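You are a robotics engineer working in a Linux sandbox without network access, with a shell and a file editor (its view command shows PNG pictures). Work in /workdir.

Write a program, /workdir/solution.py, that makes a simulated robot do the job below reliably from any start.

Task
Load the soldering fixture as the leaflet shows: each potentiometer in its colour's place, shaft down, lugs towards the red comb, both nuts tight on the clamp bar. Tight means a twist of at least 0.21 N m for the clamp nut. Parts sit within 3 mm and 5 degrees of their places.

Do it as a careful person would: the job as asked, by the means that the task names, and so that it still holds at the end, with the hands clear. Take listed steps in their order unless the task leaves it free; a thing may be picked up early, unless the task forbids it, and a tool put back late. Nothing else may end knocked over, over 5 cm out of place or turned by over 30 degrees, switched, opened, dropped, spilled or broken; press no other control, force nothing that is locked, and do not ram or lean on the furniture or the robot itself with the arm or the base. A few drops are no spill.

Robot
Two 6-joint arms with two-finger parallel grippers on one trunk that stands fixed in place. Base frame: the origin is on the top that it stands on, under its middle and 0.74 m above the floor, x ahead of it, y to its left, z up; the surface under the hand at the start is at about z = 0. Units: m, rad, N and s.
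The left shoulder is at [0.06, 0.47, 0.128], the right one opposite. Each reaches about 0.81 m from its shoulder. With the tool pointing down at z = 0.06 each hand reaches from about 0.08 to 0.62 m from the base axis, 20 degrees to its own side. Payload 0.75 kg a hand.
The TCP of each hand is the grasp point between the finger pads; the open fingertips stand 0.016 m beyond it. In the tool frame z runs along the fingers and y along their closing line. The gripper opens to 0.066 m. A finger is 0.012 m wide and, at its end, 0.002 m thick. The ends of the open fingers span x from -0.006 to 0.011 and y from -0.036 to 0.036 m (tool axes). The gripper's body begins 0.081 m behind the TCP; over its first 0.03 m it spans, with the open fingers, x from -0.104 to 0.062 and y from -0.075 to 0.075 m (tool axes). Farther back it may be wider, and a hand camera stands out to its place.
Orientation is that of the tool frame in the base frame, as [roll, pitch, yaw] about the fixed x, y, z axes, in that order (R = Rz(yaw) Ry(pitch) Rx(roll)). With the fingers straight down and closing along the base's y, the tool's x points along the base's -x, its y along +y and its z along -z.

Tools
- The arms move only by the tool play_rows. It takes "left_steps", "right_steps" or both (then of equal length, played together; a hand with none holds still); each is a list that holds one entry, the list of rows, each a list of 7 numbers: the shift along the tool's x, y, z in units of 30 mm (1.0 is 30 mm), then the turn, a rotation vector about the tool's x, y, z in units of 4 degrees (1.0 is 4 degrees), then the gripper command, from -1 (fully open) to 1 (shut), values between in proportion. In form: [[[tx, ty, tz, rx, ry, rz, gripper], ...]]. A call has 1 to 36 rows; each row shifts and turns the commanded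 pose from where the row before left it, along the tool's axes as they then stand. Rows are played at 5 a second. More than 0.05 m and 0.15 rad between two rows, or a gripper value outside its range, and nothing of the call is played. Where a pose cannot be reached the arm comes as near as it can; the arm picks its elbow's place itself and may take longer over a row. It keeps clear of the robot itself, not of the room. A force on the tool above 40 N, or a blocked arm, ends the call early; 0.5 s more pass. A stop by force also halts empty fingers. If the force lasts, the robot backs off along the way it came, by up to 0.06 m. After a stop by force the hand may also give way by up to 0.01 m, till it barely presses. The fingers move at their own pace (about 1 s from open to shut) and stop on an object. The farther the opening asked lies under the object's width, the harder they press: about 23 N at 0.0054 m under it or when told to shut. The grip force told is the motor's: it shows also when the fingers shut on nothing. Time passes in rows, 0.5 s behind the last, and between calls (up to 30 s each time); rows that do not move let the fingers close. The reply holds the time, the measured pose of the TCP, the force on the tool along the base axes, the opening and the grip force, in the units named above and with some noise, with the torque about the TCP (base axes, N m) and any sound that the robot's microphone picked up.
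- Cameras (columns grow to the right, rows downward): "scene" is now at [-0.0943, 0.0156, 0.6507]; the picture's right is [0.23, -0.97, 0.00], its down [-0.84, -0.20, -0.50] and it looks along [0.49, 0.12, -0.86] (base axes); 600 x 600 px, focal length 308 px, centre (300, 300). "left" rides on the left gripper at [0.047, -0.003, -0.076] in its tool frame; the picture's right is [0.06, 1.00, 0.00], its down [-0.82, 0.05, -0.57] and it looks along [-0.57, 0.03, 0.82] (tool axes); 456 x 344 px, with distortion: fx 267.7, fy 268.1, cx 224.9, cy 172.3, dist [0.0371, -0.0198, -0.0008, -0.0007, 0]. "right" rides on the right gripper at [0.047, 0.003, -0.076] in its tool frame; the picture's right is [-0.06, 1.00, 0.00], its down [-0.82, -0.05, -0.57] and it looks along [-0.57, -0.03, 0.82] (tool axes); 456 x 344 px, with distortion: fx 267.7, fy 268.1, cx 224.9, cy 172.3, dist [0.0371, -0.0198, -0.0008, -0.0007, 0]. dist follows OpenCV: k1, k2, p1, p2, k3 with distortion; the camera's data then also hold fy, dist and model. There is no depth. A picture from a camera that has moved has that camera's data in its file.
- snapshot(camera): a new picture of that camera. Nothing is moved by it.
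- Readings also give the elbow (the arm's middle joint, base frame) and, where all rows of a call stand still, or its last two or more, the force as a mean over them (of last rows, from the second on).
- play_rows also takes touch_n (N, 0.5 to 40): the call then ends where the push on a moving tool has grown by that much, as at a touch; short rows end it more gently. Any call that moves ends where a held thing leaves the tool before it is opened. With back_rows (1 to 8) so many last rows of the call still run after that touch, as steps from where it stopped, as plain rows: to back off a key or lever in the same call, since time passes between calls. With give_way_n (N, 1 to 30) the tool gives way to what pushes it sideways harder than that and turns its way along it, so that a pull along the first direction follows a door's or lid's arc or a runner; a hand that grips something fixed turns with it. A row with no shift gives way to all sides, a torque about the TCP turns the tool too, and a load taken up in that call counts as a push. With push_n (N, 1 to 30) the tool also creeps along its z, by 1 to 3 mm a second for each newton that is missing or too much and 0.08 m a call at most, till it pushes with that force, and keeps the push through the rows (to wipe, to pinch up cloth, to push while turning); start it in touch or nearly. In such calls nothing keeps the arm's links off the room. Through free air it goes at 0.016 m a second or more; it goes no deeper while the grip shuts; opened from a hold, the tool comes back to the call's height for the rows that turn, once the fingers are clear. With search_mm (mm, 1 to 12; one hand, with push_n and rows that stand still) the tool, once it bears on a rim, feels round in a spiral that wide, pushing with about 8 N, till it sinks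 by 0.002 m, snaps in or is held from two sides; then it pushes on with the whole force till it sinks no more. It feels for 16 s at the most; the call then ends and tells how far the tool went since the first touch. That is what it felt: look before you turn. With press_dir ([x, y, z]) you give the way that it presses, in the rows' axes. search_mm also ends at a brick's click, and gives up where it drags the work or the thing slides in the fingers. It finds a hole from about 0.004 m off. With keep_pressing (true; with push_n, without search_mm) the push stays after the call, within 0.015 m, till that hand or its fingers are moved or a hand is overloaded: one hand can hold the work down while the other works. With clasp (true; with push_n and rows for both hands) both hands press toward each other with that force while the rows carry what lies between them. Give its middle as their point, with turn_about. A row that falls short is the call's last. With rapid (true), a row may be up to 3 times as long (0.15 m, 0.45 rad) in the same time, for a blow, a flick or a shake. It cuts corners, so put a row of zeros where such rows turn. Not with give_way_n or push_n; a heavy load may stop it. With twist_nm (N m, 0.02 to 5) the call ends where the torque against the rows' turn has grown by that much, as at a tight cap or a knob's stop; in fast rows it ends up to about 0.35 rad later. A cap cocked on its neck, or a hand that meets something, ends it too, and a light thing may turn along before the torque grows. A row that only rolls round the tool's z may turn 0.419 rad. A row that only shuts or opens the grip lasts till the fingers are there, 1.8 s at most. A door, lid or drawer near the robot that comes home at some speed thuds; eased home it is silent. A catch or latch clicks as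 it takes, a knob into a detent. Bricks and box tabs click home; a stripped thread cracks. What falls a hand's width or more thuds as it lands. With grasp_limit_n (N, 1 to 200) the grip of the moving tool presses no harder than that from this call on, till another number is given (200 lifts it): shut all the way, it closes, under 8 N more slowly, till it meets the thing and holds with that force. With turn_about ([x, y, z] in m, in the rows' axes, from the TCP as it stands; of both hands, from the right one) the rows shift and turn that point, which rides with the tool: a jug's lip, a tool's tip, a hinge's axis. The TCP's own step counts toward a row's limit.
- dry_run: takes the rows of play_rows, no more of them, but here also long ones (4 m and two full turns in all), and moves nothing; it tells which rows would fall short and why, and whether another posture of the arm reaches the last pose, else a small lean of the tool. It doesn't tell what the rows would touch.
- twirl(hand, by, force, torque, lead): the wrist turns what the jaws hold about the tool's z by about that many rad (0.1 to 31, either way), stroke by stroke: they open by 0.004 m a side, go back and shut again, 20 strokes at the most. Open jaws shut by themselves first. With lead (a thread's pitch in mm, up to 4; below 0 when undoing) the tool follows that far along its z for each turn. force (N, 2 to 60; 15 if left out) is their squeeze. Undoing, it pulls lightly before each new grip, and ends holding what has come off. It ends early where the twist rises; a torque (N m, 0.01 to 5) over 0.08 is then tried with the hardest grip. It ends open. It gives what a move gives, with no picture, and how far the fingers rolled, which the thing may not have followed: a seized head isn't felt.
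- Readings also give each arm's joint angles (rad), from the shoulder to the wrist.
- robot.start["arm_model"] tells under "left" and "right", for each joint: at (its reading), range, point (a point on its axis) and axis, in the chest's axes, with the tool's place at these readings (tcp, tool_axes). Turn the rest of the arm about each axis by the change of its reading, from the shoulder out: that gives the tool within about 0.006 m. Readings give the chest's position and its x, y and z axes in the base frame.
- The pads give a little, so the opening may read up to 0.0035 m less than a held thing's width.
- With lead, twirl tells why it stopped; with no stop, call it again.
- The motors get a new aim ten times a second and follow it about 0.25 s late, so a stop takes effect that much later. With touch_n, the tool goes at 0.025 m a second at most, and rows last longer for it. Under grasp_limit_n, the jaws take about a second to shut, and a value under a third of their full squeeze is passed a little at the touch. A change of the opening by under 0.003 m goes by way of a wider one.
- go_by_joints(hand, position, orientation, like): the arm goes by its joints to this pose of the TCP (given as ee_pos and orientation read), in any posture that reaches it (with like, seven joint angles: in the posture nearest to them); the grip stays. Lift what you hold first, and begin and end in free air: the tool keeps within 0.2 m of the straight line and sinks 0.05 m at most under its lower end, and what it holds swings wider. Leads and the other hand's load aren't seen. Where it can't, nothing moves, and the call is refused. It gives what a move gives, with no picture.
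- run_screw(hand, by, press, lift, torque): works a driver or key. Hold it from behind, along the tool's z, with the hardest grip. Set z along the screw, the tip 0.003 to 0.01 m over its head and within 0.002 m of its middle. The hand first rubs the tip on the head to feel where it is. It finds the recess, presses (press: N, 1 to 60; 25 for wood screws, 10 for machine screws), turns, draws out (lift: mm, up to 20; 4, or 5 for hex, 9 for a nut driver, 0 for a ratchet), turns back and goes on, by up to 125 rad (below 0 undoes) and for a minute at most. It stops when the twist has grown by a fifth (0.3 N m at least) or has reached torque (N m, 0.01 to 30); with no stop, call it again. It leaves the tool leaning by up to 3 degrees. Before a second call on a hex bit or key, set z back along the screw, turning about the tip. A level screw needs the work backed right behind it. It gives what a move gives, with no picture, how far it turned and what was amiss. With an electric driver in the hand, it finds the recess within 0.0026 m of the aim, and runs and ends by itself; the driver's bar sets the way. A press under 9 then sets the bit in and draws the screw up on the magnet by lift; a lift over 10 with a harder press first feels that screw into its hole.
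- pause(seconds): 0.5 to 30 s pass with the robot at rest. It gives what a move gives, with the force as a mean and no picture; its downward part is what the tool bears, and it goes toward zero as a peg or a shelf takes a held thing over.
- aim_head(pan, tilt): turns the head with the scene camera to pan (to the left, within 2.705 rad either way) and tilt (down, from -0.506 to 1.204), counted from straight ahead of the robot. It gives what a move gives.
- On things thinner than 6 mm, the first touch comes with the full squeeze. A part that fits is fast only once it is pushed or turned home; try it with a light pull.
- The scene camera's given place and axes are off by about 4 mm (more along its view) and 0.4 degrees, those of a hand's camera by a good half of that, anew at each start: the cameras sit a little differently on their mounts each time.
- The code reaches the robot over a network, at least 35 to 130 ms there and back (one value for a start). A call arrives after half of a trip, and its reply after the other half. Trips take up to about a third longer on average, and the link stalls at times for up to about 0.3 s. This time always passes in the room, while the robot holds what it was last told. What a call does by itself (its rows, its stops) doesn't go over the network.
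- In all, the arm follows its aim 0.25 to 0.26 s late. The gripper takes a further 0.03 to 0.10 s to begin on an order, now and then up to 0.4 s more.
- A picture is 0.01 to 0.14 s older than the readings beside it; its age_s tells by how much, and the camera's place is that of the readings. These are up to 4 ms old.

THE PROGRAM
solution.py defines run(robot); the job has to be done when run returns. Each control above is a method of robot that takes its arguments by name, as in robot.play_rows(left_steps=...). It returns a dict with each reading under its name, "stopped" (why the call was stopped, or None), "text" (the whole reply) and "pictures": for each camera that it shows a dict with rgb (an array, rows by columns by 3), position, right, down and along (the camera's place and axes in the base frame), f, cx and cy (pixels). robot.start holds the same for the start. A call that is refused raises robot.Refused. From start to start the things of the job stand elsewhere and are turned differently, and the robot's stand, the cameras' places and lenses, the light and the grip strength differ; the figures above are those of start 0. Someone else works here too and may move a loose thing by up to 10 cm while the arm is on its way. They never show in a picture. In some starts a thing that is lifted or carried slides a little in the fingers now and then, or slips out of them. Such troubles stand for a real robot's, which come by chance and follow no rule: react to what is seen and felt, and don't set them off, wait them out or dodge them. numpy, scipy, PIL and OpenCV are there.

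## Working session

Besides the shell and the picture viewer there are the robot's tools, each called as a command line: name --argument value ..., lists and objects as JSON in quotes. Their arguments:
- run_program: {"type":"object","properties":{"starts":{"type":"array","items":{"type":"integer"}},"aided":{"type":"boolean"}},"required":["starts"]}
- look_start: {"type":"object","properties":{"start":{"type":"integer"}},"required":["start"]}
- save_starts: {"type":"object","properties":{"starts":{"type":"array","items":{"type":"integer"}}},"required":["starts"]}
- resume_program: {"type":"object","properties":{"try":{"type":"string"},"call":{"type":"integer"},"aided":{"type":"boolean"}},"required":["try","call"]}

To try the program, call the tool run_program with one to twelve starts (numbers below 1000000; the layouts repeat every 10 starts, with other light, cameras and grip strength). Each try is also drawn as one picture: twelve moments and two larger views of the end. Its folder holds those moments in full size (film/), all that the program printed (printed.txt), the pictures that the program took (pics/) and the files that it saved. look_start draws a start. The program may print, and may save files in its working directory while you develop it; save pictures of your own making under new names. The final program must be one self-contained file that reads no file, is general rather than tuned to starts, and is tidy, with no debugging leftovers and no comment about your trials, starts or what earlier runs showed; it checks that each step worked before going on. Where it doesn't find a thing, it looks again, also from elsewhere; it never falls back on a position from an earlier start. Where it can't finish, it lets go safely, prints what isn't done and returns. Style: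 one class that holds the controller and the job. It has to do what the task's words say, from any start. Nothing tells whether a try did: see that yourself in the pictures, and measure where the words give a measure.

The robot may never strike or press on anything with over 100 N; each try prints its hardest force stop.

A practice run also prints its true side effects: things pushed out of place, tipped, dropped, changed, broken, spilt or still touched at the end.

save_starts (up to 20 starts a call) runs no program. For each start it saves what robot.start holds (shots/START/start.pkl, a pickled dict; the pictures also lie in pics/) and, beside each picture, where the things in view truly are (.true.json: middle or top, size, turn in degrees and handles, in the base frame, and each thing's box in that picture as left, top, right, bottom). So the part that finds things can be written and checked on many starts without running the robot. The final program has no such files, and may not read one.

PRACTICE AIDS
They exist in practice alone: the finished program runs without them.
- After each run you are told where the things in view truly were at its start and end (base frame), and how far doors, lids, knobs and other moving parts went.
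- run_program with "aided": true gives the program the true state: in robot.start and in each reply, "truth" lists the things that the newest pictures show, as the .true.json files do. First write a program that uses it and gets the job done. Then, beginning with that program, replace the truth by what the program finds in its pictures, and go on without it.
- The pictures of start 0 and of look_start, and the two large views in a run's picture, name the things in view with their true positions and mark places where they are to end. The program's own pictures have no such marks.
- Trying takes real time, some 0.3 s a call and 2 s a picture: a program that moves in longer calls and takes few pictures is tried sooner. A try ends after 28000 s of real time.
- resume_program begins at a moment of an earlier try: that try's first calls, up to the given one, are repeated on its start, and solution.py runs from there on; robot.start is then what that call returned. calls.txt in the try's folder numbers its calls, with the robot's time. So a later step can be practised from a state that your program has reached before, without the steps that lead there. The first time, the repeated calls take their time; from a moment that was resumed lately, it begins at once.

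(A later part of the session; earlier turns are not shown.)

```bash
cd /workdir; cat src/25_find.py src/30_motion.py
```

```text
    # ------------------------------------------------------------------ finding things

    def on_bench(self, points, margin=0.0):
        x, y = apply(inverse(self.pose("plate")), points).T[:2] / MM
        return (BENCH_X[0] + margin < x) & (x < BENCH_X[1] - margin) & (BENCH_Y[0] + margin < y) & (y < BENCH_Y[1] - margin)

    def plan_view(self, view, height, skip):
        """The picture laid on a level plane in cells of 2 mm: colours, which cells show, and where they are."""
        x, y = np.meshgrid(np.arange(-0.12, 0.7, 2 * MM), np.arange(-0.42, 0.68, 2 * MM))
        cells = np.stack([x, y, np.full_like(x, height)], axis=-1)
        pixels = np.float32(self.pixels(view, apply(inverse(self.eye(view)), cells)))
        shown = cv2.remap(self.uncovered(view, skip), pixels, None, cv2.INTER_NEAREST) > 0
        if "plate" in self.things:
            shown &= self.on_bench(cells.reshape(-1, 3), -30).reshape(x.shape)
        return cv2.remap(view.rgb, pixels, None, cv2.INTER_LINEAR), shown, cells

    def pattern(self, kind, rgb, table):
        """Spots on a block (x and y in mm, weight) and a field over the plan view on which they add up where it lies."""
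        if kind == "nest":
            dark = tone_of(rgb, "dark")
            spots = [(x, 0, 1 / 14) for x in (-STUD_X, *PLACES_X[:-1], STUD_X)]
            spots += [(x + s * 8.8, -11.5, 1 / 45) for x in PLACES_X for s in ENDS]
            return np.array(spots), np.clip(5 * (cv2.GaussianBlur(dark, (0, 0), 0.8) - cv2.GaussianBlur(dark, (0, 0), 2.5)), -0.5, 1)
        low, high = self.shapes[kind].boxes[0] / MM
        x, y = np.meshgrid(np.arange(low[0] - 13, high[0] + 14, 2), np.arange(low[1] - 13, high[1] + 14, 2))
        outside = np.maximum.reduce([low[0] - x, x - high[0], low[1] - y, y - high[1]])
        weights = (outside < 0) / np.sum(outside < 0) - (outside > 4) / np.sum(outside > 4)
        tone = {"plate": "dark", "rack": "wood", "comb": "red", "clamp": "orange"}[kind]
        field = 1.3 * (tone_of(rgb, tone) - tone_of(table, tone))
        if kind == "clamp":
            field -= 2 * np.maximum(tone_of(rgb, "red") - 0.6, 0)
        if kind == "comb":
            field -= np.maximum(tone_of(rgb, "green") + 0.6, 0)
        return np.column_stack([x.ravel(), y.ravel(), weights.ravel()]), np.clip(field, 0, 1)

    def best_pattern(self, view, kind, yaws):
        """The score and level pose at which a block's pattern fits best."""
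        height = self.shapes[kind].boxes[0, 1, 2] * (1 if kind == "nest" else 0.8)
        rgb, shown, cells = self.plan_view(view, height, [kind, *self.named("nut", *COLOURS)])
        spots, field = self.pattern(kind, rgb, np.median(rgb[shown], axis=0))
        best = (-np.inf, None)
        for yaw in yaws:
            kernel = np.zeros((221, 221), np.float32)
            column, row = (apply(spin(z=yaw), spots * (0.5, 0.5, 0))[:, :2] + 110).round().astype(int).T
            np.add.at(kernel, (row, column), spots[:, 2])
            scores = cv2.filter2D(np.float32(field * shown), -1, kernel, borderType=cv2.BORDER_CONSTANT)
            _, score, _, (column, row) = cv2.minMaxLoc(scores)
            if score > best[0]:
                best = (score, frame((*cells[row, column, :2], 0), (0, 0, yaw)))
        return best

    def find_block(self, view, kind):
        """Looks for the plate, the rack or a bar anywhere in the picture and notes it if its outline fits there."""
        yaws = {"plate": np.arange(-130, -50, 2), "nest": np.arange(0, 360, 1.5)}.get(kind, np.arange(-90, 90, 2.5))
        score, pose = self.best_pattern(view, kind, yaws * DEG)
        self.put(kind, kind, pose, [4, 4, 0.05, 0.05, 0.05, 1.2])
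        if score < 0.25 or self.fit([view], [kind], [kind]).get(kind, 0) < self.MATCH:
            self.forget(kind)
        return kind in self.things

    def find_leaflet(self, view):
        """The leaflet leans behind the plate; its outline tells just where."""
        self.put("leaflet", "leaflet", self.pose("plate") @ frame((0, 0.175, 0), (-30 * DEG, 0, 0)), [14, 14, 2, 0.5, 0.3, 2])
        before = self.state.copy(), self.covariance.copy()
        seen = self.fit([view], ["leaflet"], ["leaflet"]).get("leaflet", 0) >= self.MATCH
        pose = self.pose("leaflet") @ shift(y=0 if seen else -0.015)
        self.state, self.covariance = before
        self.put("leaflet", "leaflet", pose, [0] * 6)

    def new_name(self, kind):
        self.count += 1
        return f"{kind} {self.count}"

    def colour_spots(self, view, colour):
        """Pixels of the patches of this colour that have a potentiometer's size and lie on the bench."""
        strength = tone_of(view.rgb, colour)
        mask = np.uint8(strength > 0.26)
        clear = self.uncovered(view, [name for name in self.things if name != "leaflet"])
        _, labels, stats, centres = cv2.connectedComponentsWithStats(cv2.morphologyEx(mask, cv2.MORPH_CLOSE, np.ones((2, 2))))
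        points = self.on_level(view, centres, 0.02)
        depth = apply(inverse(self.eye(view)), points)[:, 2]
        sizes = stats[:, 4] / (0.016 * view.focal[0] / depth) ** 2
        for label in np.flatnonzero(sizes[1:] > 8) + 1:
            cv2.fillConvexPoly(clear, cv2.convexHull(cv2.findNonZero(np.uint8(labels == label))), 0)
        return [centres[k] for k in range(1, len(centres))
                if 0.25 < sizes[k] < 4.5 and strength[labels == k].max() > 0.38 and stats[k, 4] >= 5 and clear[labels == k].mean() > 0.8
                and self.on_bench(points[k]) and (view.camera == "scene" or depth[k] < 0.45)]

    def pot_pixel(self, view, name):
        """Where a potentiometer's body should show, and its size there."""
        point = apply(inverse(self.eye(view)) @ self.pose(name), (0, 0, 0.026))
        return self.pixels(view, point), 0.016 * view.focal[0] / max(point[2], 0.02)

    def spot_pots(self, view):
        """Notes the potentiometers that are new in this picture and forgets the loose ones that have gone."""
        for colour in COLOURS:
            spots = self.colour_spots(view, colour)
            strength = tone_of(view.rgb, colour)
            for name in self.named(colour):
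                thing, (pixel, size) = self.things[name], self.pot_pixel(view, name)
                reach = size * (0.75 if thing.examined else 1.5)
                near = [k for k, spot in enumerate(spots) if np.linalg.norm(spot - pixel) < reach]
                if near:
                    spots.pop(min(near, key=lambda k: np.linalg.norm(spots[k] - pixel)))
                elif not thing.hand and not thing.seated and size > 5 and self.shows(view, name, pixel, 1.5 * size):
                    if cv2.getRectSubPix(strength, (int(size),) * 2, tuple(pixel)).max() < 0.3:
                        self.forget(name)
            for point in self.on_level(view, spots, 0.02) if spots else ():
                self.put(self.new_name(colour), colour, shift(*point[:2]), [6, 6, 6, 1, 1, 1])

    def shows(self, view, name, pixel, radius):
        """Whether nothing else known covers the picture round this pixel."""
        free = np.float32(self.uncovered(view, [name, "plate"]))
        inside = np.all((pixel > radius) & (pixel < np.subtract(free.shape[::-1], radius)))
        return inside and cv2.getRectSubPix(free, (int(radius) + 1,) * 2, tuple(pixel)).min() > 0.5

    def spot_nuts(self, view):
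        """Notes the dark discs of a nut's size that are new in this picture."""
        rgb, shown, cells = self.plan_view(view, 0.011, self.named(*COLOURS))
        light = np.where(shown, rgb.max(axis=2), np.median(rgb[shown]))
        radius = np.hypot(*np.meshgrid(*[np.arange(-26, 27, 2)] * 2))
        inner, ring = radius < 12.5, np.abs(radius - 22) < 3.5
        score = cv2.filter2D(np.log(light + 8), -1, ring / ring.sum() - inner / inner.sum(), borderType=cv2.BORDER_REPLICATE)
        score = np.pad(score[13:-13, 13:-13], 13)
        while score.max() > 0.35:
            row, column = np.unravel_index(score.argmax(), score.shape)
            cv2.circle(score, (int(column), int(row)), 12, 0, -1)
            patch = light[row - 13:row + 14, column - 13:column + 14]
            if np.percentile(patch[inner], 88) < 0.68 * np.percentile(patch[ring], 30) and self.on_bench(cells[row, column]):
                name = self.new_name("nut")
                self.put(name, "nut", shift(*cells[row, column, :2]), [3, 3, 0.05, 0.05, 0.05, 0.05])
                if self.fit([view], [name], [name]).get(name, 0) < self.MATCH:
                    self.forget(name)

    def pot_evidence(self, view, name):
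        """For each pixel, how much it speaks for body, disc, lug board and bare metal."""
        rgb = view.rgb
        coloured = np.clip(8 * (tone_of(rgb, self.things[name].kind) - 0.33), -2, 2)
        light = np.log(rgb.mean(axis=2) + 8)
        size = int(self.pot_pixel(view, name)[1])
        around = np.log(cv2.medianBlur(np.uint8(rgb.mean(axis=2).clip(0, 255)), 2 * size + 1) + 8.0)
        brown = np.minimum(tone_of(rgb, "red"), tone_of(rgb, "wood"))
        board = np.clip(12 * (brown - 0.07), -1.2, 3) * np.clip((110 - rgb[..., 1]) / 30, -0.3, 1) ** (brown > 0.07)
        metal = np.clip(8 * cv2.GaussianBlur(np.abs(light - around), (0, 0), size / 25) - 0.5, -0.5, 0.7)
        metal = np.where(np.ptp(rgb, axis=2) > 0.22 * rgb.max(axis=2), -0.5, metal)
        pale = np.clip(5 * (light - np.log(100)), -1.5, 0.7) - np.maximum(coloured, 0)
        fields = np.stack([coloured, pale, board, metal]) * self.uncovered(view, [name, "plate", "rack", *self.named(*COLOURS)])
        return np.pad(fields, ((0, 0), (1, 1), (1, 1)))

    def pot_scores(self, view, evidence, turns, centres):
        """How well each guess at a potentiometer's turn and body centre explains the picture."""
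        eye, surface = self.eye(view), self.surface
        origin = np.einsum("hji,hj->hi", turns, eye[:3, 3] - centres)
        sight = origin[:, None] - surface.points
        facing = np.maximum(np.einsum("hpi,pi->hp", unit(sight), surface.normals), 0)
        half = np.array([7.7, 7.7, 5.7]) * MM
        low, high = (-half - surface.points) / (sight + 1e-9), (half - surface.points) / (sight + 1e-9)
        enter, leave = np.minimum(low, high).max(axis=2), np.maximum(low, high).min(axis=2)
        points = (surface.points @ turns.transpose(0, 2, 1) + centres[:, None] - eye[:3, 3]) @ eye[:3, :3]
        column, row = np.clip(self.pixels(view, points).round() + 1, 0, np.subtract(evidence.shape[:0:-1], 1)).astype(int).T
        weights = facing * ((enter > leave) | (leave < 0)) * surface.areas / points[..., 2] ** 2
        return np.sum(weights * evidence[surface.looks, row.T, column.T], axis=1) * view.focal[0] ** 2

    def identify(self, views, name):
        """Finds how a potentiometer stands or lies, from close pictures. True if one pose fits them."""
        view, colour = views[-1], self.things[name].kind
        pixel, size = self.pot_pixel(view, name)
        spots = [spot for spot in self.colour_spots(view, colour) if np.linalg.norm(spot - pixel) < 1.6 * size]
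        if not spots:
            return False
        pixel = min(spots, key=lambda spot: np.linalg.norm(spot - pixel))
        rests = [(spin(), 26), (spin(x=np.pi), 6), (spin(x=-np.pi / 2), 8), (spin(y=np.pi / 2), 8), (spin(y=-np.pi / 2), 8),
                 (spin(x=125 * DEG), 13), (spin(x=45 * DEG), 17)]
        evidence = [self.pot_evidence(each, name) for each in views]

        def scores(turns, centres):
            return sum(self.pot_scores(*pair, turns, centres) for pair in zip(views, evidence)) / size ** 2

        ray = unit(self.on_level(view, pixel, 0)[0] - self.eye(view)[:3, 3])
        found = []
        for rest, height in rests:
            yaws = np.arange(0, 360, 10) * DEG
            turns = np.tile([(spin(z=yaw) @ rest)[:3, :3] for yaw in yaws], (3, 1, 1))
            centres = np.repeat([self.on_level(view, pixel, (height + up) * MM)[0] for up in (0, 12, 26)], len(yaws), axis=0)
            for width in (1, 0.7, 0.45, 0.3):
                best = np.argsort(-scores(turns, centres))[:8]
                turns, centres = np.repeat(turns[best], 12, axis=0), np.repeat(centres[best], 12, axis=0)
                noise = self.random.normal(size=(len(turns), 7)) * width * (np.arange(len(turns)) % 12 > 0)[:, None]
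                turns = Rotation.from_rotvec(noise[:, :3] * 7 * DEG).as_matrix() @ turns
                centres = centres + noise[:, 3:6] * 0.8 * MM + noise[:, 6:] * ray * 5 * MM
            score = scores(turns, centres)
            best = np.argmax(score)
            pose = frame(centres[best], Rotation.from_matrix(turns[best]).as_rotvec()) @ shift(z=-0.026)
            lowest = apply(pose, self.shapes[colour].cloud)[:, 2].min()
            found.append((score[best] - 0.02 * min(abs(lowest) / MM, 10), pose))
        found.sort(key=lambda pair: -pair[0])
        self.ranking = found
        return self.settle_pot(views, name, found[0][1])

    def settle_pot(self, views, name, guess):
        """Sharpens a potentiometer's pose, and sets it square if it rests flat on the table."""
        colour = self.things[name].kind
        self.put(name, colour, guess, [0] * 6)
        self.loosen(name, in_units([3, 3, 3, 5, 5, 5]), shift(z=0.026))
        before = self.state.copy(), self.covariance.copy()
        if self.fit(views, [name]).get(name, 0) >= self.MATCH:
            pose = self.pose(name)
            axis = np.argmax(np.abs(pose[2, :3]))
            up = pose[:3, axis] * np.sign(pose[2, axis])
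            centre = apply(pose, (0, 0, 0.026))
            square = shift(*centre) @ frame(turn=np.cross(up, (0, 0, 1))) @ shift(*-centre) @ pose
            lowest = apply(square, self.shapes[colour].cloud)[:, 2].min()
            apart = distance(shift(z=-lowest) @ square, self.shapes[colour], merged(self.bodies([*SIDE, name])))
            if up[2] < np.cos(9 * DEG) or abs(lowest) > 6 * MM or apart < 1.5 * MM:
                self.things[name].examined = True
                return True
            self.state, self.covariance = before
            level = np.arange(3) != axis
            self.put(name, colour, shift(z=-lowest) @ square, np.r_[np.where(level, 2, 0.1), np.where(level, 0.2, 3)])
            self.things[name].examined = self.fit(views, [name]).get(name, 0) >= self.MATCH
        if not self.things[name].examined:
            self.put(name, colour, shift(*apply(guess, (0, 0, 0.026))[:2]), [6, 6, 6, 1, 1, 1])
        return self.things[name].examined

    # ------------------------------------------------------------------ moving

    def note(self, reply):
        """Takes in a reply's readings; the fine TCP position sharpens the coarsely rounded angles."""
        for hand, arm in self.arms.items():
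            q = arm.signs * np.array(reply[hand + "_joint angles"])[arm.joints]
            read, tcp, twists = self.read_pose(reply, hand), self.links(hand, q)[-1], self.joint_twists(hand, q)
            rows = np.vstack([12 * (twists[:3] + np.cross(twists[3:].T, tcp[:3, 3]).T), twists[3:], np.eye(6)])
            misses = np.r_[12 * (read - tcp)[:3, 3], turn_of(read @ inverse(tcp)), np.zeros(6)]
            arm.q = q + np.linalg.lstsq(rows, misses, rcond=None)[0]
            arm.opening, arm.push = reply[hand + "_opening"], reply[hand + "_wrist_force"][2]
        return reply

    def play(self, hand, aims):
        """Commands these joint angles, one set a row; a row that would be too long is split."""
        arm = self.arms[hand]
        rows, ends = [], []
        for aim in aims:
            start = ends[-1] if ends else arm.aim
            step = inverse(self.links(hand, start)[-1]) @ self.links(hand, aim)[-1]
            parts = int(max(np.linalg.norm(step[:3, 3]) / 0.046, np.linalg.norm(turn_of(step)) / 0.14)) + 1
            for part in range(1, parts + 1):
                before = ends[-1] if ends else arm.aim
                ends.append(start + (aim - start) * part / parts)
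                step = inverse(self.links(hand, before)[-1]) @ self.links(hand, ends[-1])[-1]
                rows.append([*(step[:3, 3] / 0.03).tolist(), *(turn_of(step) / (4 * DEG)).tolist(), arm.grip])
        for first in range(0, len(rows), 36):
            reply = self.note(self.robot.play_rows(**{hand + "_steps": [rows[first:first + 36]]}))
            arm.aim = ends[first:first + 36][-1]
            if reply["stopped"]:
                arm.aim, arm.aim_known = arm.q.copy(), False
                raise RuntimeError(f"the {hand} arm stopped: {reply['stopped']}")

    def regain_aim(self, hand):
        """Gives the arm an aim that is known exactly, about where it is; for free air."""
        arm = self.arms[hand]
        arm.aim = arm.q - (self.lag(hand, arm.q, True) + self.lag(hand, arm.q, False)) / 2
        pose = self.links(hand, arm.aim)[-1]
        readings = np.zeros(7)
        readings[arm.joints] = arm.signs * arm.aim
        self.note(self.robot.go_by_joints(hand=hand, position=pose[:3, 3].tolist(), like=readings.tolist(),
                                          orientation=Rotation.from_matrix(pose[:3, :3]).as_euler("xyz").tolist()))
        arm.aim_known = True

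    def lag(self, hand, q, rising):
        """How far each joint comes to rest off its aim, by the way that it came; the shoulder's grows with its load."""
        _, shoulder, elbow, _, wrist, tcp = self.links(hand, np.r_[0, q[1:]])
        lever = np.dot((0.3, 0.45, 0.25), [link[0, 3] - shoulder[0, 3] for link in (elbow, wrist, tcp)])
        sag = np.eye(6)[1] * max(lever, 0.08)
        weight = np.array([0, 0.008, 0.014, 0, 0, 0]) * (self.load_of(hand) == "nest")
        return self.arms[hand].learnt + weight + np.where(rising, self.RISING_LAG + 0.015 * sag, self.FALLING_LAG + 0.108 * sag)

    def slack(self, hand):
        """How far each joint's aim has to go before the joint turns back."""
        return self.lag(hand, self.arms[hand].q, False) - self.lag(hand, self.arms[hand].q, True)

    def glide(self, hand, path, touching=False):
        """Drives the joints along a path of one set of angles a row, and learns their lag unless they may touch."""
        arm = self.arms[hand]
        q, aim, rising, slack = arm.q, arm.aim, arm.rising, self.slack(hand)
        aims, moved = [], np.zeros(6, bool)
        for goal in path:
            moving = np.abs(goal - q) > np.where((goal > q) == rising, 1e-4, 0.05 * slack)
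            turning = moving & ((goal > q) != rising)
            rising = rising ^ turning
            if turning.any():
                aim = np.where(turning, q - self.lag(hand, q, rising), aim)
                aims.append(aim)
            q = np.where(moving, goal, q)
            aim = np.where(moving, q - self.lag(hand, q, rising), aim)
            aims.append(aim)
            moved |= moving
        arm.rising = rising
        self.play(hand, aims)
        if not touching:
            surprise = moved * (arm.q - arm.aim - self.lag(hand, arm.q, rising))
            arm.learnt = arm.learnt + 0.5 * np.clip(surprise, -0.02, 0.02)

    def line(self, hand, pose, pace=0.012, touching=False):
        """Moves the tool straight to a pose nearby."""
        start = self.tool(hand)
        step, turn = (pose - start)[:3, 3], turn_of(inverse(start) @ pose)
        rows = max(np.linalg.norm(step), 0.15 * np.linalg.norm(turn)) / pace
        path = [self.joints_for(hand, shift(*share * step) @ start @ frame(turn=share * turn)) for share in ramp(rows)]
        if any(q is None for q in path):
            raise RuntimeError(f"the {hand} hand cannot reach along a line")
        self.glide(hand, path, touching)

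    def grip(self, hand, opening):
        """Opens the fingers so far, or shuts them for an opening of zero."""
        arm = self.arms[hand]
        arm.grip = 1 - 2 * opening / FULL_OPENING
        self.play(hand, [arm.aim])

    def rates(self, hand, key):
        """How each joint moves a frame that rides on the tool, in that frame's axes."""
        to_key = inverse(self.tool(hand) @ key) @ self.footing(hand)
        return adjoint(to_key) @ self.joint_twists(hand, self.arms[hand].q + self.value(hand)[:6])

    def correction(self, hand, key, goal, tolerance):
        """Joint steps that bring a frame on the tool to a goal. A joint stays if moving it would blur more than
        it mends, as after a turn back."""
        arm, slack, scale = self.arms[hand], self.slack(hand), in_units(tolerance)
        rows = self.rates(hand, key) / scale[:, None]
        wanted = twist_of(inverse(self.tool(hand) @ key) @ goal) / scale
        options = []
        for used in map(np.array, product((False, True), repeat=6)):
            step = np.zeros(6)
            step[used] = np.linalg.lstsq(rows[:, used], wanted, rcond=None)[0]
            blur = used * np.where((step > 0) == arm.rising, 8e-4, 1.2e-3 + 0.06 * slack)
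            options.append((np.sum((wanted - rows @ step) ** 2) + np.sum((rows * blur) ** 2) + used.any(), step))
        return min(options, key=lambda option: option[0])[1]

    def settle(self, hand, key, goal, tolerance):
        """Nudges the joints till a frame on the tool is about at a goal."""
        for _ in range(4):
            step = self.correction(hand, key, goal, tolerance)
            if not step.any():
                break
            self.glide(hand, [self.arms[hand].q + step])
```

```bash
cd /workdir; cat src/35_plan.py src/40_look.py
```

```text
    # ------------------------------------------------------------------ keeping clear

    def reach(self, hand, pose):
        """Joint angles for this tool pose, or None if there are none that work well."""
        q = self.joints_for(hand, pose)
        return q if q is not None and np.all((self.POSTURES[:, 0] < q) & (q < self.POSTURES[:, 1])) else None

    def radius(self, hand, pose):
        return np.linalg.norm((pose[:3, 3] - self.arms[hand].shoulder)[:2])

    def load_of(self, hand):
        return next((name for name, thing in self.things.items() if thing.hand == hand), None)

    def room(self, hand, skip=()):
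        """What this arm must not meet: the walls alone, and everything."""
        bench = self.pose("plate") if "plate" in self.things else shift(z=-2)
        walls = [(bench, self.WALLS_BULK)]
        return merged(walls), merged(walls + [(bench, self.CLUTTER_BULK)] + self.bodies([hand, self.load_of(hand), *skip]))

    def gaps(self, hand, q, room, opening, load=None):
        """How clear the arm's links and the hand with its load are of the room, and how high the hand is."""
        upper_arm, forearm, gripper = self.arm_bodies(hand, q, opening)
        carried = [gripper] + ([(gripper[0] @ self.local_pose(load), self.shapes[self.things[load].kind])] if load else [])
        return np.array([min(distance(*upper_arm, room[0]), distance(*forearm, room[1])),
                         min(distance(*body, room[1]) for body in carried),
                         min(apply(pose, body.cloud)[:, 2].min() for pose, body in carried)])

    def rows_between(self, hand, start, goal):
        """How many rows a move by the joints takes."""
        step = inverse(self.links(hand, start)[-1]) @ self.links(hand, goal)[-1]
        return max(np.linalg.norm(step[:3, 3]) / 0.04, np.linalg.norm(turn_of(step)) / 0.125, np.abs(goal - start).max() / 0.135)

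    def waypoints(self, hand, start, goal):
        """Places to pass through: above both ends, farther in and out, and in the open between them."""
        found = []
        for q, out, up in product((start, goal), (0, 0.05, 0.12, -0.06, -0.14), (0.025, 0.07, 0.15)):
            found.append(self.reach(hand, shift(out * np.cos(q[0]), out * np.sin(q[0]), up) @ self.tool(hand, q)))
        for share, radius, height in product((0, 0.5, 1), (0.3, 0.42), (0.15, 0.27)):
            base = start[0] + share * (goal[0] - start[0])
            place = (*self.arms[hand].shoulder[:2] + radius * np.array([np.cos(base), np.sin(base)]), height)
            if (q := self.reach(hand, tool_down(place, base))) is not None:
                found += [np.r_[q[:5], roll] for roll in {0: [start[5]], 1: [goal[5]]}.get(share, [start[5], goal[5]])]
        farthest = max(LIFTING_REACH, self.radius(hand, self.tool(hand, goal)) + MM) if self.load_of(hand) == "nest" else np.inf
        return [q for q in found if q is not None and self.radius(hand, self.tool(hand, q)) < farthest]

    def route(self, hand, goal, opening, margin):
        """The quickest chain of joint moves to a goal that keeps a margin (less near its ends), or None."""
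        start, room, load = self.arms[hand].q, self.room(hand), self.load_of(hand)
        ends = [(self.tool(hand, q)[:3, 3], self.gaps(hand, q, room, opening, load)) for q in (start, goal)]

        def clear(q):
            place = self.tool(hand, q)[:3, 3]
            need = np.min([gaps - MM + 12 * margin * np.linalg.norm(place - end) * np.array([0.3, 1, 3]) for end, gaps in ends]
                          + [(margin, margin, 0.036 + margin)], axis=0)
            return np.all(self.gaps(hand, q, room, opening, load) >= need)

        def passable(a, b):
            count = int(self.rows_between(hand, a, b) * 2.5) + 3
            shares = sorted((np.arange(count) + 0.5) / count, key=lambda share: share * count * 0.618 % 1)
            return all(clear(a + (b - a) * share) for share in [0.03, 0.97, *shares])

        if passable(start, goal):
            return [start, goal]
        nodes = [start, goal, *filter(clear, self.waypoints(hand, start, goal))]
        costs = np.array([[self.rows_between(hand, a, b) + 3 for b in nodes] for a in nodes])
        costs[0, 1], passed = np.inf, set()
        while (before := dijkstra(costs, indices=0, return_predecessors=True)[1])[1] >= 0:
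            chain = [1]
            while chain[0]:
                chain.insert(0, before[chain[0]])
            for edge in set(zip(chain, chain[1:])) - passed:
                if not passable(nodes[edge[0]], nodes[edge[1]]):
                    costs[edge] = costs[edge[::-1]] = np.inf
                    break
                passed.add(edge)
            else:
                return [nodes[index] for index in chain]
        return None

    def travel(self, hand, pose, opening=None):
        """Brings the tool to a pose by a clear way; an empty hand may change its opening meanwhile."""
        arm = self.arms[hand]
        if not arm.aim_known:
            self.regain_aim(hand)
        goal = self.joints_for(hand, pose)
        widest = max(arm.opening, opening or 0)
        chains = (self.route(hand, goal, widest, margin) for margin in (0.018, 0.009, 0.004) if goal is not None)
        if not (chain := next(filter(None, chains), None)):
            raise RuntimeError(f"the {hand} arm has no clear way")
        if opening:
            arm.grip = 1 - 2 * opening / FULL_OPENING
        care = 1.6 if self.load_of(hand) == "nest" else 1
        self.glide(hand, [a + (b - a) * share for a, b in zip(chain, chain[1:])
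                          for share in ramp(max(care * self.rows_between(hand, a, b), 1.1))])
        if opening and abs(arm.opening - opening) > 1.5 * MM:
            self.grip(hand, opening)

    def park(self, hand):
        """Takes an arm to its side, out of the other's way and the head's view."""
        pose = tool_down((0.33, 0.42 * SIDE[hand], 0.28), 0)
        if np.abs(twist_of(inverse(self.tool(hand)) @ pose) / in_units([40, 40, 40, 20, 20, 20])).max() > 1:
            self.travel(hand, pose)

    # ------------------------------------------------------------------ looking

    def view(self, camera):
        return self.make_view(camera, self.robot.snapshot(camera=camera)["pictures"][camera])

    def look(self, views, name=None):
        """Fits everything known to these pictures, with a wider search for one thing."""
        names = [each for each, thing in self.things.items()
                 if thing.kind != "leaflet" and (thing.examined or thing.kind not in COLOURS)]
        large = [each for each in self.named("plate", "rack", *BARS) if each != name and not self.things[each].hand]
        return self.fit(views, names, large, [name] if name else [])

    def face(self, hand, point, span, headings=range(0, 360, 30), leans=(0, 15, -15, 30, -30, 45), skip=()):
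        """Brings a hand's camera to see a point from a distance, in the open part of its picture."""
        sight = self.mount(hand)[:3, 3] + span * np.array([-np.sin(17 * DEG), 0, np.cos(17 * DEG)])
        options, room = [], self.room(hand)
        for heading, lean, farther in product(headings, leans, (0, 0.035, 0.08)):
            pose = tool_down(point, heading * DEG, lean * DEG) @ shift(*-sight * (1 + farther / span))
            if (q := self.reach(hand, pose)) is not None:
                cost = self.rows_between(hand, self.arms[hand].q, q) + abs(lean - leans[0]) / 2 + farther / 0.003
                options.append((cost, q, pose))
        for _, q, pose in sorted(options, key=lambda option: option[0]):
            if np.all(self.gaps(hand, q, room, FULL_OPENING) > (0.012, 0.02, 0.05)) and not self.hidden(
                    (pose @ self.mount(hand))[:3, 3], np.array([point]), [hand, *skip])[0]:
                return self.travel(hand, pose, FULL_OPENING)
        raise RuntimeError(f"the {hand} camera has no clear view")

    def calibrate(self, hand):
        """Looks at the bench in several postures, so that the arm's errors become known."""
        plate = self.pose("plate")
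        if hand == "left":
            plans = [((-170, -25), 0.3, 0, 0), ((-160, -25), 0.22, -90, 15), ((-160, -25), 0.19, 60, -15), ((150, -25), 0.2, -60, 20)]
        else:
            plans = [((230, -50), 0.3, 60, 0), ((170, -30), 0.22, 90, 20), ((270, -60), 0.2, 0, -10), ((250, -90), 0.2, 160, 0)]
        good = 0
        for place, span, heading, lean in plans:
            self.face(hand, apply(plate, np.array([*place, 30]) * MM), span, [heading + turn for turn in (0, 30, -30, 60, -60)],
                      [lean + more for more in (0, 15, -15, 30)], self.named(*COLOURS, "nut"))
            view = self.view(hand)
            large = self.named("plate", "rack", *BARS)
            good += max(self.fit([view], large + self.named("nut"), large).values(), default=0) > 0.7
        if good < 2:
            raise RuntimeError(f"the {hand} camera's pictures do not fit the bench")

    def survey(self):
        """Looks over the bench from the head: notes the parts that are new or have moved, forgets those gone."""
        view = self.view("scene")
        match = self.look([view])
        for kind in BARS:
            if kind not in self.things or not self.things[kind].seated:
                self.find_block(view, kind)
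        for name in self.named("nut"):
            if not self.things[name].seated and match.get(name, 0) < 0.7:
                self.forget(name)
        self.spot_pots(view)
        self.spot_nuts(view)

    def examine(self, name):
        """Finds how a potentiometer stands, from close by, and does the same for its neighbours."""
        centre = apply(self.pose(name), (0, 0, 0.026))
        hand = "left" if np.linalg.norm((centre - self.arms["left"].shoulder)[:2]) < 0.62 else "right"
        self.park(self.other(hand))
        self.things[name].examined = False
        self.face(hand, centre, 0.145, skip=self.named(*COLOURS))
        view = self.view(hand)
        self.look([view])
        self.spot_pots(view)
        for each in self.named(*COLOURS):
            pixel, size = self.pot_pixel(view, each)
            if not self.things[each].examined and (each == name or size > 21 and self.shows(view, each, pixel, 2 * size)):
                self.identify([view], each)
        if name not in self.things or not self.things[name].examined:
            if name in self.things:
                self.forget(name)
            raise RuntimeError("a potentiometer was not where it had been seen")
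```

```bash
cd /workdir; cat src/50_handle.py src/60_job.py dev.py e2.py build.py
```

```text
    # ------------------------------------------------------------------ choosing how to move a part

    @staticmethod
    def other(hand):
        return "right" if hand == "left" else "left"

    def wide(self, name):
        """The opening with which the fingers pass a part's sides."""
        return (WIDTH[self.things[name].kind] + 11) * MM

    def holds(self, hand, name, pose, among, room, rise=0.028, farthest=LIFTING_REACH):
        """The cost of each grasp with which a hand can come down on a part at this pose."""
        found = {}
        if name == "nest" and self.radius(hand, pose) > farthest:
            return found
        for index in among:
            grasp = grasps(self.things[name].kind)[index]
            tool = pose @ grasp.pose
            if lean_of(tool) > 56 * DEG or abs(tool[2, 1]) > 0.6:
                continue
            q, above = self.reach(hand, tool), self.reach(hand, shift(z=rise) @ tool)
            if q is None or above is None:
                continue
            gaps = self.gaps(hand, q, room, self.wide(name))
            if np.all(gaps > (0.005, 0.001, 0.002)):
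                gaps = np.minimum(gaps, self.gaps(hand, above, room, self.wide(name)))
                tight = np.maximum(1 - gaps / (0.018, 0.005, 0.003), 0) @ (4, 5, 2)
                stretched = max(0.9 - above[2], 0) * 5
                if np.all(gaps > (0.005, 0.001, 0.002)):
                    found[index] = (lean_of(tool) / 0.4) ** 2 + tight + stretched + 0.1 * abs(q[5]) + grasp.cost
        return found

    def spots(self, name, hand):
        """Free poses on the table that this hand and the left one reach, the better ones first."""
        kind, cell, corner = self.things[name].kind, 4 * MM, np.array([-0.3, -0.6])
        free = np.ones((320, 300), np.uint8)
        for pose, body in self.bodies([*SIDE, name]) + [(self.pose("plate"), each) for each in (self.WALLS_BULK, self.CLUTTER_BULK)]:
            for low, high in body.boxes[body.boxes[:, 0, 2] < 0.05]:
                cv2.fillConvexPoly(free, cv2.convexHull(np.int32((apply(pose, box(*zip(low, high)))[:, :2] - corner) / cell)), 0)
        room = cv2.distanceTransform(free, cv2.DIST_L2, 5) * cell
        places = np.array([(x, y, 0) for x, y in product(np.arange(0.05, 0.55, 0.012), np.arange(-0.25, 0.5, 0.012))])
        places = places[self.on_bench(places, 40)]
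        radii = np.array([np.linalg.norm((places - self.arms[each].shoulder)[:, :2], axis=1) for each in ("left", hand)])
        strain = np.maximum(np.abs(radii - 0.42) - 0.11, 0).sum(axis=0) / 0.03
        if kind == "nest":
            spare = np.minimum(LIFTING_REACH - radii[0], LOWERING_REACH - radii[1])
            strain = np.where(spare > 0, np.maximum(0.05 - spare, 0) / 0.015, np.inf)
        options = []
        for rest, yaw in product(rests(kind), np.arange(0, 360, 10 if kind in BARS else 45) * DEG):
            outline = apply(spin(z=yaw) @ rest, self.shapes[kind].cloud[::5])
            column, row = np.int32((places[:, None] + outline)[..., :2] / cell - corner / cell).T
            gap = room[row, column].min(axis=0)
            cost = np.where(gap > 0.012, strain + np.maximum((0.03 if kind in BARS else 0.06) - gap, 0) / 0.01, np.inf)
            cost += self.random.random(len(cost))
            options += [(cost[k], shift(*places[k]) @ spin(z=yaw) @ rest) for k in np.argsort(cost)[:3] if cost[k] < np.inf]
        return [pose for _, pose in sorted(options, key=lambda option: option[0])]

    def plan(self, name, step):
        """The next move of a part: hand, grasp, and either its seat or a spot on the table from which it gets on."""
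        kind = self.things[name].kind
        ways = grasps(kind)
        rooms = {hand: self.room(hand, [name, *SIDE]) for hand in SIDE}
        takes = {hand: self.holds(hand, name, self.pose(name), range(len(ways)), rooms[hand]) for hand in SIDE}
        steep = [k for k, way in enumerate(ways) if lean_of(way.pose) < step.lean * DEG + 0.01]
        seats = [(2 * cost + self.blindness(step, seat @ ways[k].pose), k, seat) for seat in step.seats
                 for k, cost in self.holds("left", name, self.pose(step.base) @ seat, steep, rooms["left"], step.rise + 0.012).items()]
        direct = [(cost + takes["left"][k], k, seat) for cost, k, seat in seats if k in takes["left"]]
        if direct:
            _, k, seat = min(direct, key=lambda option: option[0])
            return SimpleNamespace(hand="left", grasp=ways[k], seat=seat, spot=None)
        stages = [{k: cost for cost, k, _ in sorted(seats, key=lambda option: -option[0])}]
        if kind in COLOURS:
            stages += [{k: 0 for k, way in enumerate(ways) if lean_of(way.pose) < limit * DEG} for limit in (51, 141)]
        for wanted in stages:
            options = [option for hand in SIDE if takes[hand]
                       for option in islice(self.stopovers(name, hand, takes[hand], wanted, rooms), 10)]
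            if options:
                _, hand, k, spot = min(options, key=lambda option: option[0])
                return SimpleNamespace(hand=hand, grasp=ways[k], seat=None, spot=spot)
        raise RuntimeError(f"no hand can bring {step.label} to its place")

    def stopovers(self, name, hand, takes, wanted, rooms):
        """Spots where a hand can leave a part so that the left one gets a wanted grasp: cost, hand, grasp, spot."""
        ways = grasps(self.things[name].kind)
        for rank, spot in enumerate(self.spots(name, hand)):
            onward = [k for k in wanted if lean_of(spot @ ways[k].pose) < 56 * DEG]
            if onward and (puts := self.holds(hand, name, spot, takes, rooms[hand], farthest=LOWERING_REACH)):
                if again := self.holds("left", name, spot, onward, rooms["left"]):
                    k = min(puts, key=lambda k: puts[k] + takes[k])
                    yield puts[k] + takes[k] + min(again[j] + wanted[j] for j in again) + 0.03 * rank, hand, k, spot

    @staticmethod
    def blindness(step, tool):
        """A bar is best held with the camera towards its left end, since the other hand watches the right one."""
        return 2.0 * (step.kind in BARS and tool[0, 0] < 0)

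    # ------------------------------------------------------------------ taking and leaving a part

    def confirm(self, hand, name):
        """Checks from just above that a part still lies where it was, and refines that."""
        kind = self.things[name].kind
        self.loosen(name, in_units([0.4, 0.4, 0.2, 0.2, 0.2, 0.3]))
        views = [self.view(camera) for camera in ([hand, "scene"] if kind in BARS else [hand])]
        if self.look(views, name).get(name, 0) < 0.62:
            self.things[name].examined = False
            raise RuntimeError(f"the {kind} part has been moved")

    def pick(self, hand, name, grasp):
        """Takes a part and lifts it a little."""
        kind, hover = self.things[name].kind, shift(z=0.028)
        self.park(self.other(hand))
        self.travel(hand, hover @ self.pose(name) @ grasp.pose, self.wide(name))
        self.confirm(hand, name)
        key, pose = inverse(grasp.pose) @ grasp.pinch, self.pose(name)
        if np.linalg.norm((pose @ grasp.pinch - self.tool(hand) @ key)[:2, 3]) > 2.5 * MM:
            self.line(hand, shift(z=0.024) @ pose @ grasp.pose)
        self.line(hand, shift(z=1 * MM) @ pose @ grasp.pose)
        if (self.tool(hand) @ key - pose @ grasp.pinch)[2, 3] > 5 * MM:
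            raise RuntimeError(f"the fingers met something above the {kind} part")
        self.settle(hand, key, pose @ grasp.pinch, [0.5, 0.35, 0.5, 0.7, 0.7, 0.7])
        self.grip(hand, 0)
        if not -4.5 < self.arms[hand].opening / MM - WIDTH[kind] < 1.5:
            raise RuntimeError(f"the fingers did not shut on the {kind} part")
        pinch = inverse(self.tool(hand)) @ pose @ grasp.pinch
        squared = frame(pinch[:3, 3] * (1, 0, 1), (0, turn_of(pinch)[1], 0))
        self.put(name, kind, squared @ inverse(grasp.pinch), [0] * 6, hand)
        self.things[name].pinch = grasp.pinch
        self.loosen(name, in_units([0.7, 0.25, 0.5, 0.3, 0.8, 0.3]), grasp.pinch)
        self.line(hand, hover @ self.tool(hand))

    def carrying(self, name, pose):
        """The tool pose at which a held part has this pose."""
        return pose @ inverse(self.local_pose(name))

    def check_load(self, name, cameras):
        """Measures a held part, which may have slid in the fingers, and the things about it."""
        thing, views = self.things[name], [self.view(camera) for camera in cameras]
        self.loosen(name, in_units([2 if thing.kind in BARS else 0.25, 0.05, 0.25, 0.05, 0.5, 0.05]), thing.pinch)
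        match = self.look(views, name).get(name, 0)
        if match < 0.72:
            self.loosen(name, in_units([5, 0.3, 4, 0.5, 6, 0.5]), thing.pinch)
            match = self.fit(views, [name], [name]).get(name, 0)
        if match < self.MATCH:
            raise RuntimeError(f"the {thing.kind} part has shifted in the fingers")

    def release(self, name, pose, spread):
        """Lets go of a part that rests at this pose and lifts the hand off it."""
        hand, kind = self.things[name].hand, self.things[name].kind
        self.grip(hand, self.wide(name))
        self.put(name, kind, pose, spread)
        self.things[name].examined = True
        self.line(hand, shift(z=0.028) @ self.tool(hand))

    def lower(self, name, pose):
        """Sets a held part down on what bears it at this pose. Returns how far above that it stays."""
        hand = self.things[name].hand
        for beyond in (1.2, 3, 5):
            self.line(hand, self.carrying(name, shift(z=-beyond * MM) @ pose), 0.005, touching=True)
            height = (self.pose(name) - pose)[2, 3]
            if height < 0.6 * MM or self.arms[hand].push > 6:
                break
        return height

    def put_down(self, name, spot):
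        """Sets a held part on the table."""
        hand, kind = self.things[name].hand, self.things[name].kind
        self.travel(hand, self.carrying(name, shift(z=0.03) @ spot))
        self.check_load(name, [hand, "scene"] if kind in BARS else [hand])
        self.line(hand, self.carrying(name, shift(z=5 * MM) @ spot))
        self.settle(hand, self.local_pose(name), shift(z=4 * MM) @ spot, [3, 3, 2, 0.7, 0.7, 0.7])
        if self.lower(name, spot) > 4 * MM:
            raise RuntimeError(f"the {kind} part met something on its way down")
        self.release(name, shift(*(self.pose(name) - spot)[:2, 3]) @ spot, [1.5, 1.5, 0.2, 0.2, 0.2, 1])
        self.things[name].examined = False

    # ------------------------------------------------------------------ fitting a part

    def insert(self, name, step, seat):
        """Brings a held part over its pins or hole and dips it till it goes in."""
        cameras, tolerance = ["left"], [0.3, 0.3, 1.2, 0.7, 0.7, 0.7]

        def at(height, aside=(0, 0)):
            return shift(*aside, step.rise + height * MM) @ self.pose(step.base) @ seat

        self.travel("left", self.carrying(name, at(14)))
        if step.kind in BARS:
            cameras, tolerance = ["left", "right", "scene"], [0.3, 0.3, 1.2, 0.6, 0.25, 0.12]
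            end = apply(at(0), (STUD_X * MM * seat[0, 0], 0, 0))
            self.face("right", end, 0.17, range(30, 151, 15), (30, 20, 40, 50), [name, "plate", "nest", "comb"])
        self.check_load(name, cameras)
        for attempt in range(9):
            aside = (attempt > 2) * 0.8 * MM * np.array([np.cos(2.4 * attempt), np.sin(2.4 * attempt)])
            self.line("left", self.carrying(name, at(5, aside)), 0.005)
            self.check_load(name, cameras)
            self.settle("left", self.local_pose(name), at(2.5, aside), tolerance)
            self.line("left", self.carrying(name, at(-step.dip, aside)), 0.003, touching=True)
            if (self.pose(name) - at(2.4 - step.dip))[2, 3] < 0:
                return
            self.line("left", self.carrying(name, at(10)), 0.005, touching=True)
        raise RuntimeError(f"{step.label} did not go in")
    # ------------------------------------------------------------------ the job

    @staticmethod
    def steps():
        """The leaflet's steps: the part, what it sits on and how, the height at which it enters, the tool's most lean."""
        def step(label, kind, base, place, rise, yaws=(0,), lean=30):
            seats = [frame(np.multiply(place, MM), (0, 0, yaw * DEG)) for yaw in yaws]
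            return SimpleNamespace(label=label, kind=kind, base=base, seats=seats, rise=rise * MM, lean=lean, part=None,
                                   dip=5 if kind in COLOURS else 7)
        clamp_seat = NEST_TOP + POT_TOP - SHAFT
        listed = [step("the nest bar", "nest", "plate", (0, 0, PLATE_TOP), STUD_TOP - PLATE_TOP),
                  step("the comb", "comb", "plate", (0, PIN_Y, PLATE_TOP), PIN_TOP - PLATE_TOP, (0, 180))]
        listed += [step(f"the {colour} potentiometer for place {k + 1}", colour, "nest", (x, 0, NEST_TOP - SHAFT), SHAFT, lean=40)
                   for colour in COLOURS for k, x in enumerate(PLACES_X) if PLACE_COLOURS[k] == colour]
        listed.append(step("the clamp bar", "clamp", "nest", (0, 0, clamp_seat), STUD_TOP - PLATE_TOP - clamp_seat, (0, 180)))
        return listed + [step(f"the {side} nut", "nut", "clamp", (-s * STUD_X, 0, CLAMP_TOP),
                              STUD_TOP - PLATE_TOP - clamp_seat - CLAMP_TOP, range(0, 360, 90), 0) for side, s in SIDE.items()]

    def prepare(self):
        """Finds the fixture and all about it, and calibrates both arms."""
        start = self.note(self.robot.start)
        for hand in SIDE:
            self.fit_fingers(self.make_view(hand, start["pictures"][hand]))
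        view = self.make_view("scene", start["pictures"]["scene"])
        if not self.find_block(view, "plate"):
            raise RuntimeError("the fixture's plate is not in sight")
        self.put("plate", "plate", self.pose("plate"), [0] * 6)
        self.find_leaflet(view)
        self.find_block(view, "rack")
        for hand in ("right", "left"):
            self.park(hand)
        self.survey()
        for hand in ("right", "left"):
            self.calibrate(hand)
            self.park("right")

    def choose(self, kind):
        """The loose part of a kind that is nearest to the left hand."""
        loose = [name for name in self.named(kind) if not self.things[name].seated]
        if not loose:
            raise RuntimeError(f"no loose {kind} part is in sight")
        return min(loose, key=lambda name: np.linalg.norm((self.pose(name) - self.tool("left"))[:2, 3]))

    def load(self, step):
        """Brings a part to its seat, by way of the table if it must be turned over or handed across."""
        name = self.choose(step.kind)
        for _ in range(5):
            if step.kind in COLOURS and not self.things[name].examined:
                self.examine(name)
            move = self.plan(name, step)
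            self.pick(move.hand, name, move.grasp)
            if move.spot is None:
                self.insert(name, step, move.seat)
                if step.kind == "nut":
                    return self.tighten(name, step, move.seat)
                if self.lower(name, self.pose(step.base) @ move.seat) > 2.2 * MM:
                    raise RuntimeError(f"{step.label} does not go down to its seat")
                self.release(name, self.pose(step.base) @ move.seat, [0.5, 0.5, 0.5, 0.5, 0.2, 1 if step.kind in COLOURS else 0.2])
                self.things[name].seated, step.part = True, name
                self.look([self.view("left")], name)
                return
            self.put_down(name, move.spot)
        raise RuntimeError(f"{step.label} does not come to hand")

# ---------------------------------------------------------------- development only
import pickle, time, os, traceback, functools
np.set_printoptions(precision=2, suppress=True, linewidth=200)
class Recorder:
    def __init__(self, robot, start=None, calls=0):
        self._r = robot; self.log = []; self.start = start or robot.start; self.Refused = robot.Refused; self.calls = calls; self.t = 0; self.last = robot.start
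    def __getattr__(self, name):
        f = getattr(self._r, name)
        def call(**k):
            self.calls += 1
            try: r = f(**k)
            except self.Refused as e:
                self.log.append((name, k, {'refused': str(e)})); print('REFUSED', name, e); raise
            self.t = r.get('t', self.t)
            if 't' in r: self.last = r
            if r.get('stopped') or name == 'twirl' or 'sound' in r.get('text', '') or 'heard' in r.get('text', ''):
                print('   !!', name, [l for l in r['text'].splitlines() if not l.startswith(('left_', 'right_', 'chest', 'head', 'left joints', 'right joints'))])
            self.log.append((name, k, r)); return r
        return call
    def save(self):
        pickle.dump((self.start, self.log), open('log.pkl', 'wb'))
def overlay(L, view, sc=2):
    im = cv2.resize((255*(view.rgb.clip(0,255)/255)**0.7).astype(np.uint8)[...,::-1], None, fx=sc, fy=sc, interpolation=cv2.INTER_CUBIC)
    for e in L.edges:
        if e.view is view:
            for i, p in enumerate(e.pixel):
                ok = e.trust[i] > 0.2 and abs(e.miss[i]) < 1
                cv2.circle(im, tuple(np.int32(((p+.5)*sc-.5)*16).tolist()), 12, (0,255,0) if ok else (0,0,255), -1, cv2.LINE_AA, 4)
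    return im
def mm(T): 
    t = twist_of(T); return ' '.join(f'{v:.2f}' for v in np.r_[t[:3]*1e3, t[3:]/DEG])
class Dev(FixtureLoader):
    fits = 0
    def say(self, *a): print(f'[{self.robot.calls} {self.robot.t:.0f}s]', *a, flush=True)
    def view(self, camera):
        v = super().view(camera); v.call = self.robot.calls; return v
    def fit(self, views, names, *s):
        before = {h: self.tool(h) for h in SIDE}; loc = {n: self.local_pose(n) for n in names if self.things[n].hand}
        m = super().fit(views, names, *s); self.fits += 1
        cams = [v.camera for v in views]
        self.say('  fit', self.fits, cams, {k: round(float(x), 2) for k, x in m.items()},
                 *[f'd{h[0]} {mm(inverse(before[h]) @ self.tool(h))}' for h in SIDE if h in cams],
                 *[f'| in hand {mm(inverse(p) @ self.local_pose(n))}' for n, p in loc.items() if 'finger' not in n])
        for v in views: cv2.imwrite(f'f{self.fits:03d}_{v.camera}.jpg', overlay(self, v), [cv2.IMWRITE_JPEG_QUALITY, 88])
        return m
    def glide(self, hand, path, touching=False):
        super().glide(hand, path, touching)
        self.say('  glide', hand[0], len(path), 'touch' if touching else '', 'dq', (self.arms[hand].q - path[-1])*1e3, 'miss mm', ((self.tool(hand) - self.tool(hand, path[-1]))[:3, 3])*1e3, 'F', self.robot.last[hand + '_wrist_force'])
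    def settle(self, hand, key, goal, tolerance):
        super().settle(hand, key, goal, tolerance); self.say(' settled', mm(inverse(goal) @ self.tool(hand) @ key))
    def line(self, hand, pose, pace=0.012, touching=False):
        super().line(hand, pose, pace, touching); n = self.load_of(hand)
        if touching and n: self.say(' touched', n, mm(inverse(pose @ self.local_pose(n)) @ self.pose(n)), 'z', round(self.pose(n)[2, 3]*1e3, 1), 'push', self.arms[hand].push)
    def release(self, name, pose, spread):
        self.say('release', name, mm(inverse(pose) @ self.pose(name))); super().release(name, pose, spread)
    def grip(self, hand, opening):
        super().grip(hand, opening); self.say('  grip', hand, opening, self.arms[hand].opening, self.robot.last[hand + '_grip_force'])
    def plan(self, name, step):
        t = time.time(); m = super().plan(name, step)
        self.say('plan', name, mm(self.pose(name)), m.hand, 'grasp', mm(m.grasp.pose), 'seat' if m.spot is None else 'spot ' + mm(m.spot), round(time.time() - t, 1)); return m
    def route(self, hand, goal, opening, margin):
        t = time.time(); r = super().route(hand, goal, opening, margin)
        self.say('  route', hand, margin, r and len(r), self.tool(hand, goal)[:3, 3]*1e3, goal, round(time.time() - t, 1)); return r
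    def checkpoint(self, tag):
        d = {k: v for k, v in self.__dict__.items() if k not in ('robot', 'shapes', 'surface', 'edges')}
        pickle.dump((self.robot.start, self.robot.calls, d), open(f'cp_{self.robot.calls}.pkl', 'wb')); self.say('CHECKPOINT', tag, self.robot.calls)
def revive(robot, path):
    start, calls, d = pickle.load(open(path, 'rb')); R = Recorder(robot, start, calls); L = Dev(R); L.__dict__.update(d); return L
def run(robot):
    L = revive(robot, RESUME) if RESUME else Dev(Recorder(robot))
    try: experiment(L)
    except Exception: print(traceback.format_exc())
    L.robot.save()
RESUME='/workdir/runs/009_start0/cp_43.pkl'
def experiment(L):
    L.note(L.robot._r.start);L.todo=L.steps()
    for step in L.todo[:2]:
        L.load(step);L.checkpoint(step.label)
    step=L.todo[2];name=L.choose(step.kind);L.examine(name)
    move=L.plan(name,step);L.pick(move.hand,name,move.grasp);seat=move.seat
    at=lambda h,x=0,y=0,a=0: shift(z=h)@L.pose(step.base)@seat@frame((x*MM,y*MM,0),(0,0,a*DEG))
    L.travel('left',L.carrying(name,at(step.rise+0.014)))
    cams=['left']
    L.check_load(name,cams)
    L.line('left',L.carrying(name,at(step.rise+0.005)),0.005)
    L.check_load(name,cams)
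    L.checkpoint('above')
    for x,y,a in [(0,0,0),(0,0,0),(0,0,0),(0,1,0),(0,-1,0),(1,0,0),(-1,0,0),(0,1.7,0),(0,-1.7,0),(1.7,0,0),(-1.7,0,0),(0,0,0)]:
        L.settle('left',L.local_pose(name),at(step.rise+0.0025,x,y,a),[.3,.3,1.2,.7,.7,.7])
        b=mm(inverse(at(step.rise))@L.pose(name))
        L.line('left',L.carrying(name,at(step.rise-0.005,x,y,a)),0.003,touching=True)
        print('TRY',x,y,a,'from',b,'to',mm(inverse(at(step.rise))@L.pose(name)),L.robot.last['left_wrist_force'],L.robot.last['left_wrist_torque'])
        L.line('left',L.carrying(name,at(step.rise+0.010)),0.005,touching=True)
        L.line('left',L.carrying(name,at(step.rise+0.005)),0.005)
        L.check_load(name,cams)
import sys,glob
s=''.join(open(f).read() for f in sorted(glob.glob('/workdir/src/[0-9]*.py')))
for f in sys.argv[1:]: s+='\n'+open(f).read()
compile(s,'s','exec');open('/workdir/solution.py','w').write(s)
```

```bash
cd /workdir; python build.py dev.py e2.py; ls runs runs/009_start0 | head -60
```

```text
runs:
002_start4
003_start0
004_start0
005_start0
006_start0
007_start0
008_start0
009_start0
010_start0

runs/009_start0:
calls.txt
cp_43.pkl
cp_64.pkl
f020_right.jpg
f020_scene.jpg
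f021_right.jpg
f021_scene.jpg
f022_left.jpg
f022_scene.jpg
f023_left.jpg
f023_right.jpg
f023_scene.jpg
f024_left.jpg
f024_right.jpg
f024_scene.jpg
f025_left.jpg
f025_right.jpg
f026_left.jpg
f026_right.jpg
f027_left.jpg
f027_right.jpg
f028_left.jpg
f028_right.jpg
f029_left.jpg
f029_right.jpg
f030_left.jpg
f030_right.jpg
f031_left.jpg
f031_right.jpg
f032_left.jpg
f032_right.jpg
f033_left.jpg
f033_right.jpg
f034_left.jpg
f034_right.jpg
f035_left.jpg
f035_right.jpg
f036_left.jpg
f036_right.jpg
f037_left.jpg
f037_right.jpg
film
film.png
log.pkl
pics
printed.txt
solution.py
```

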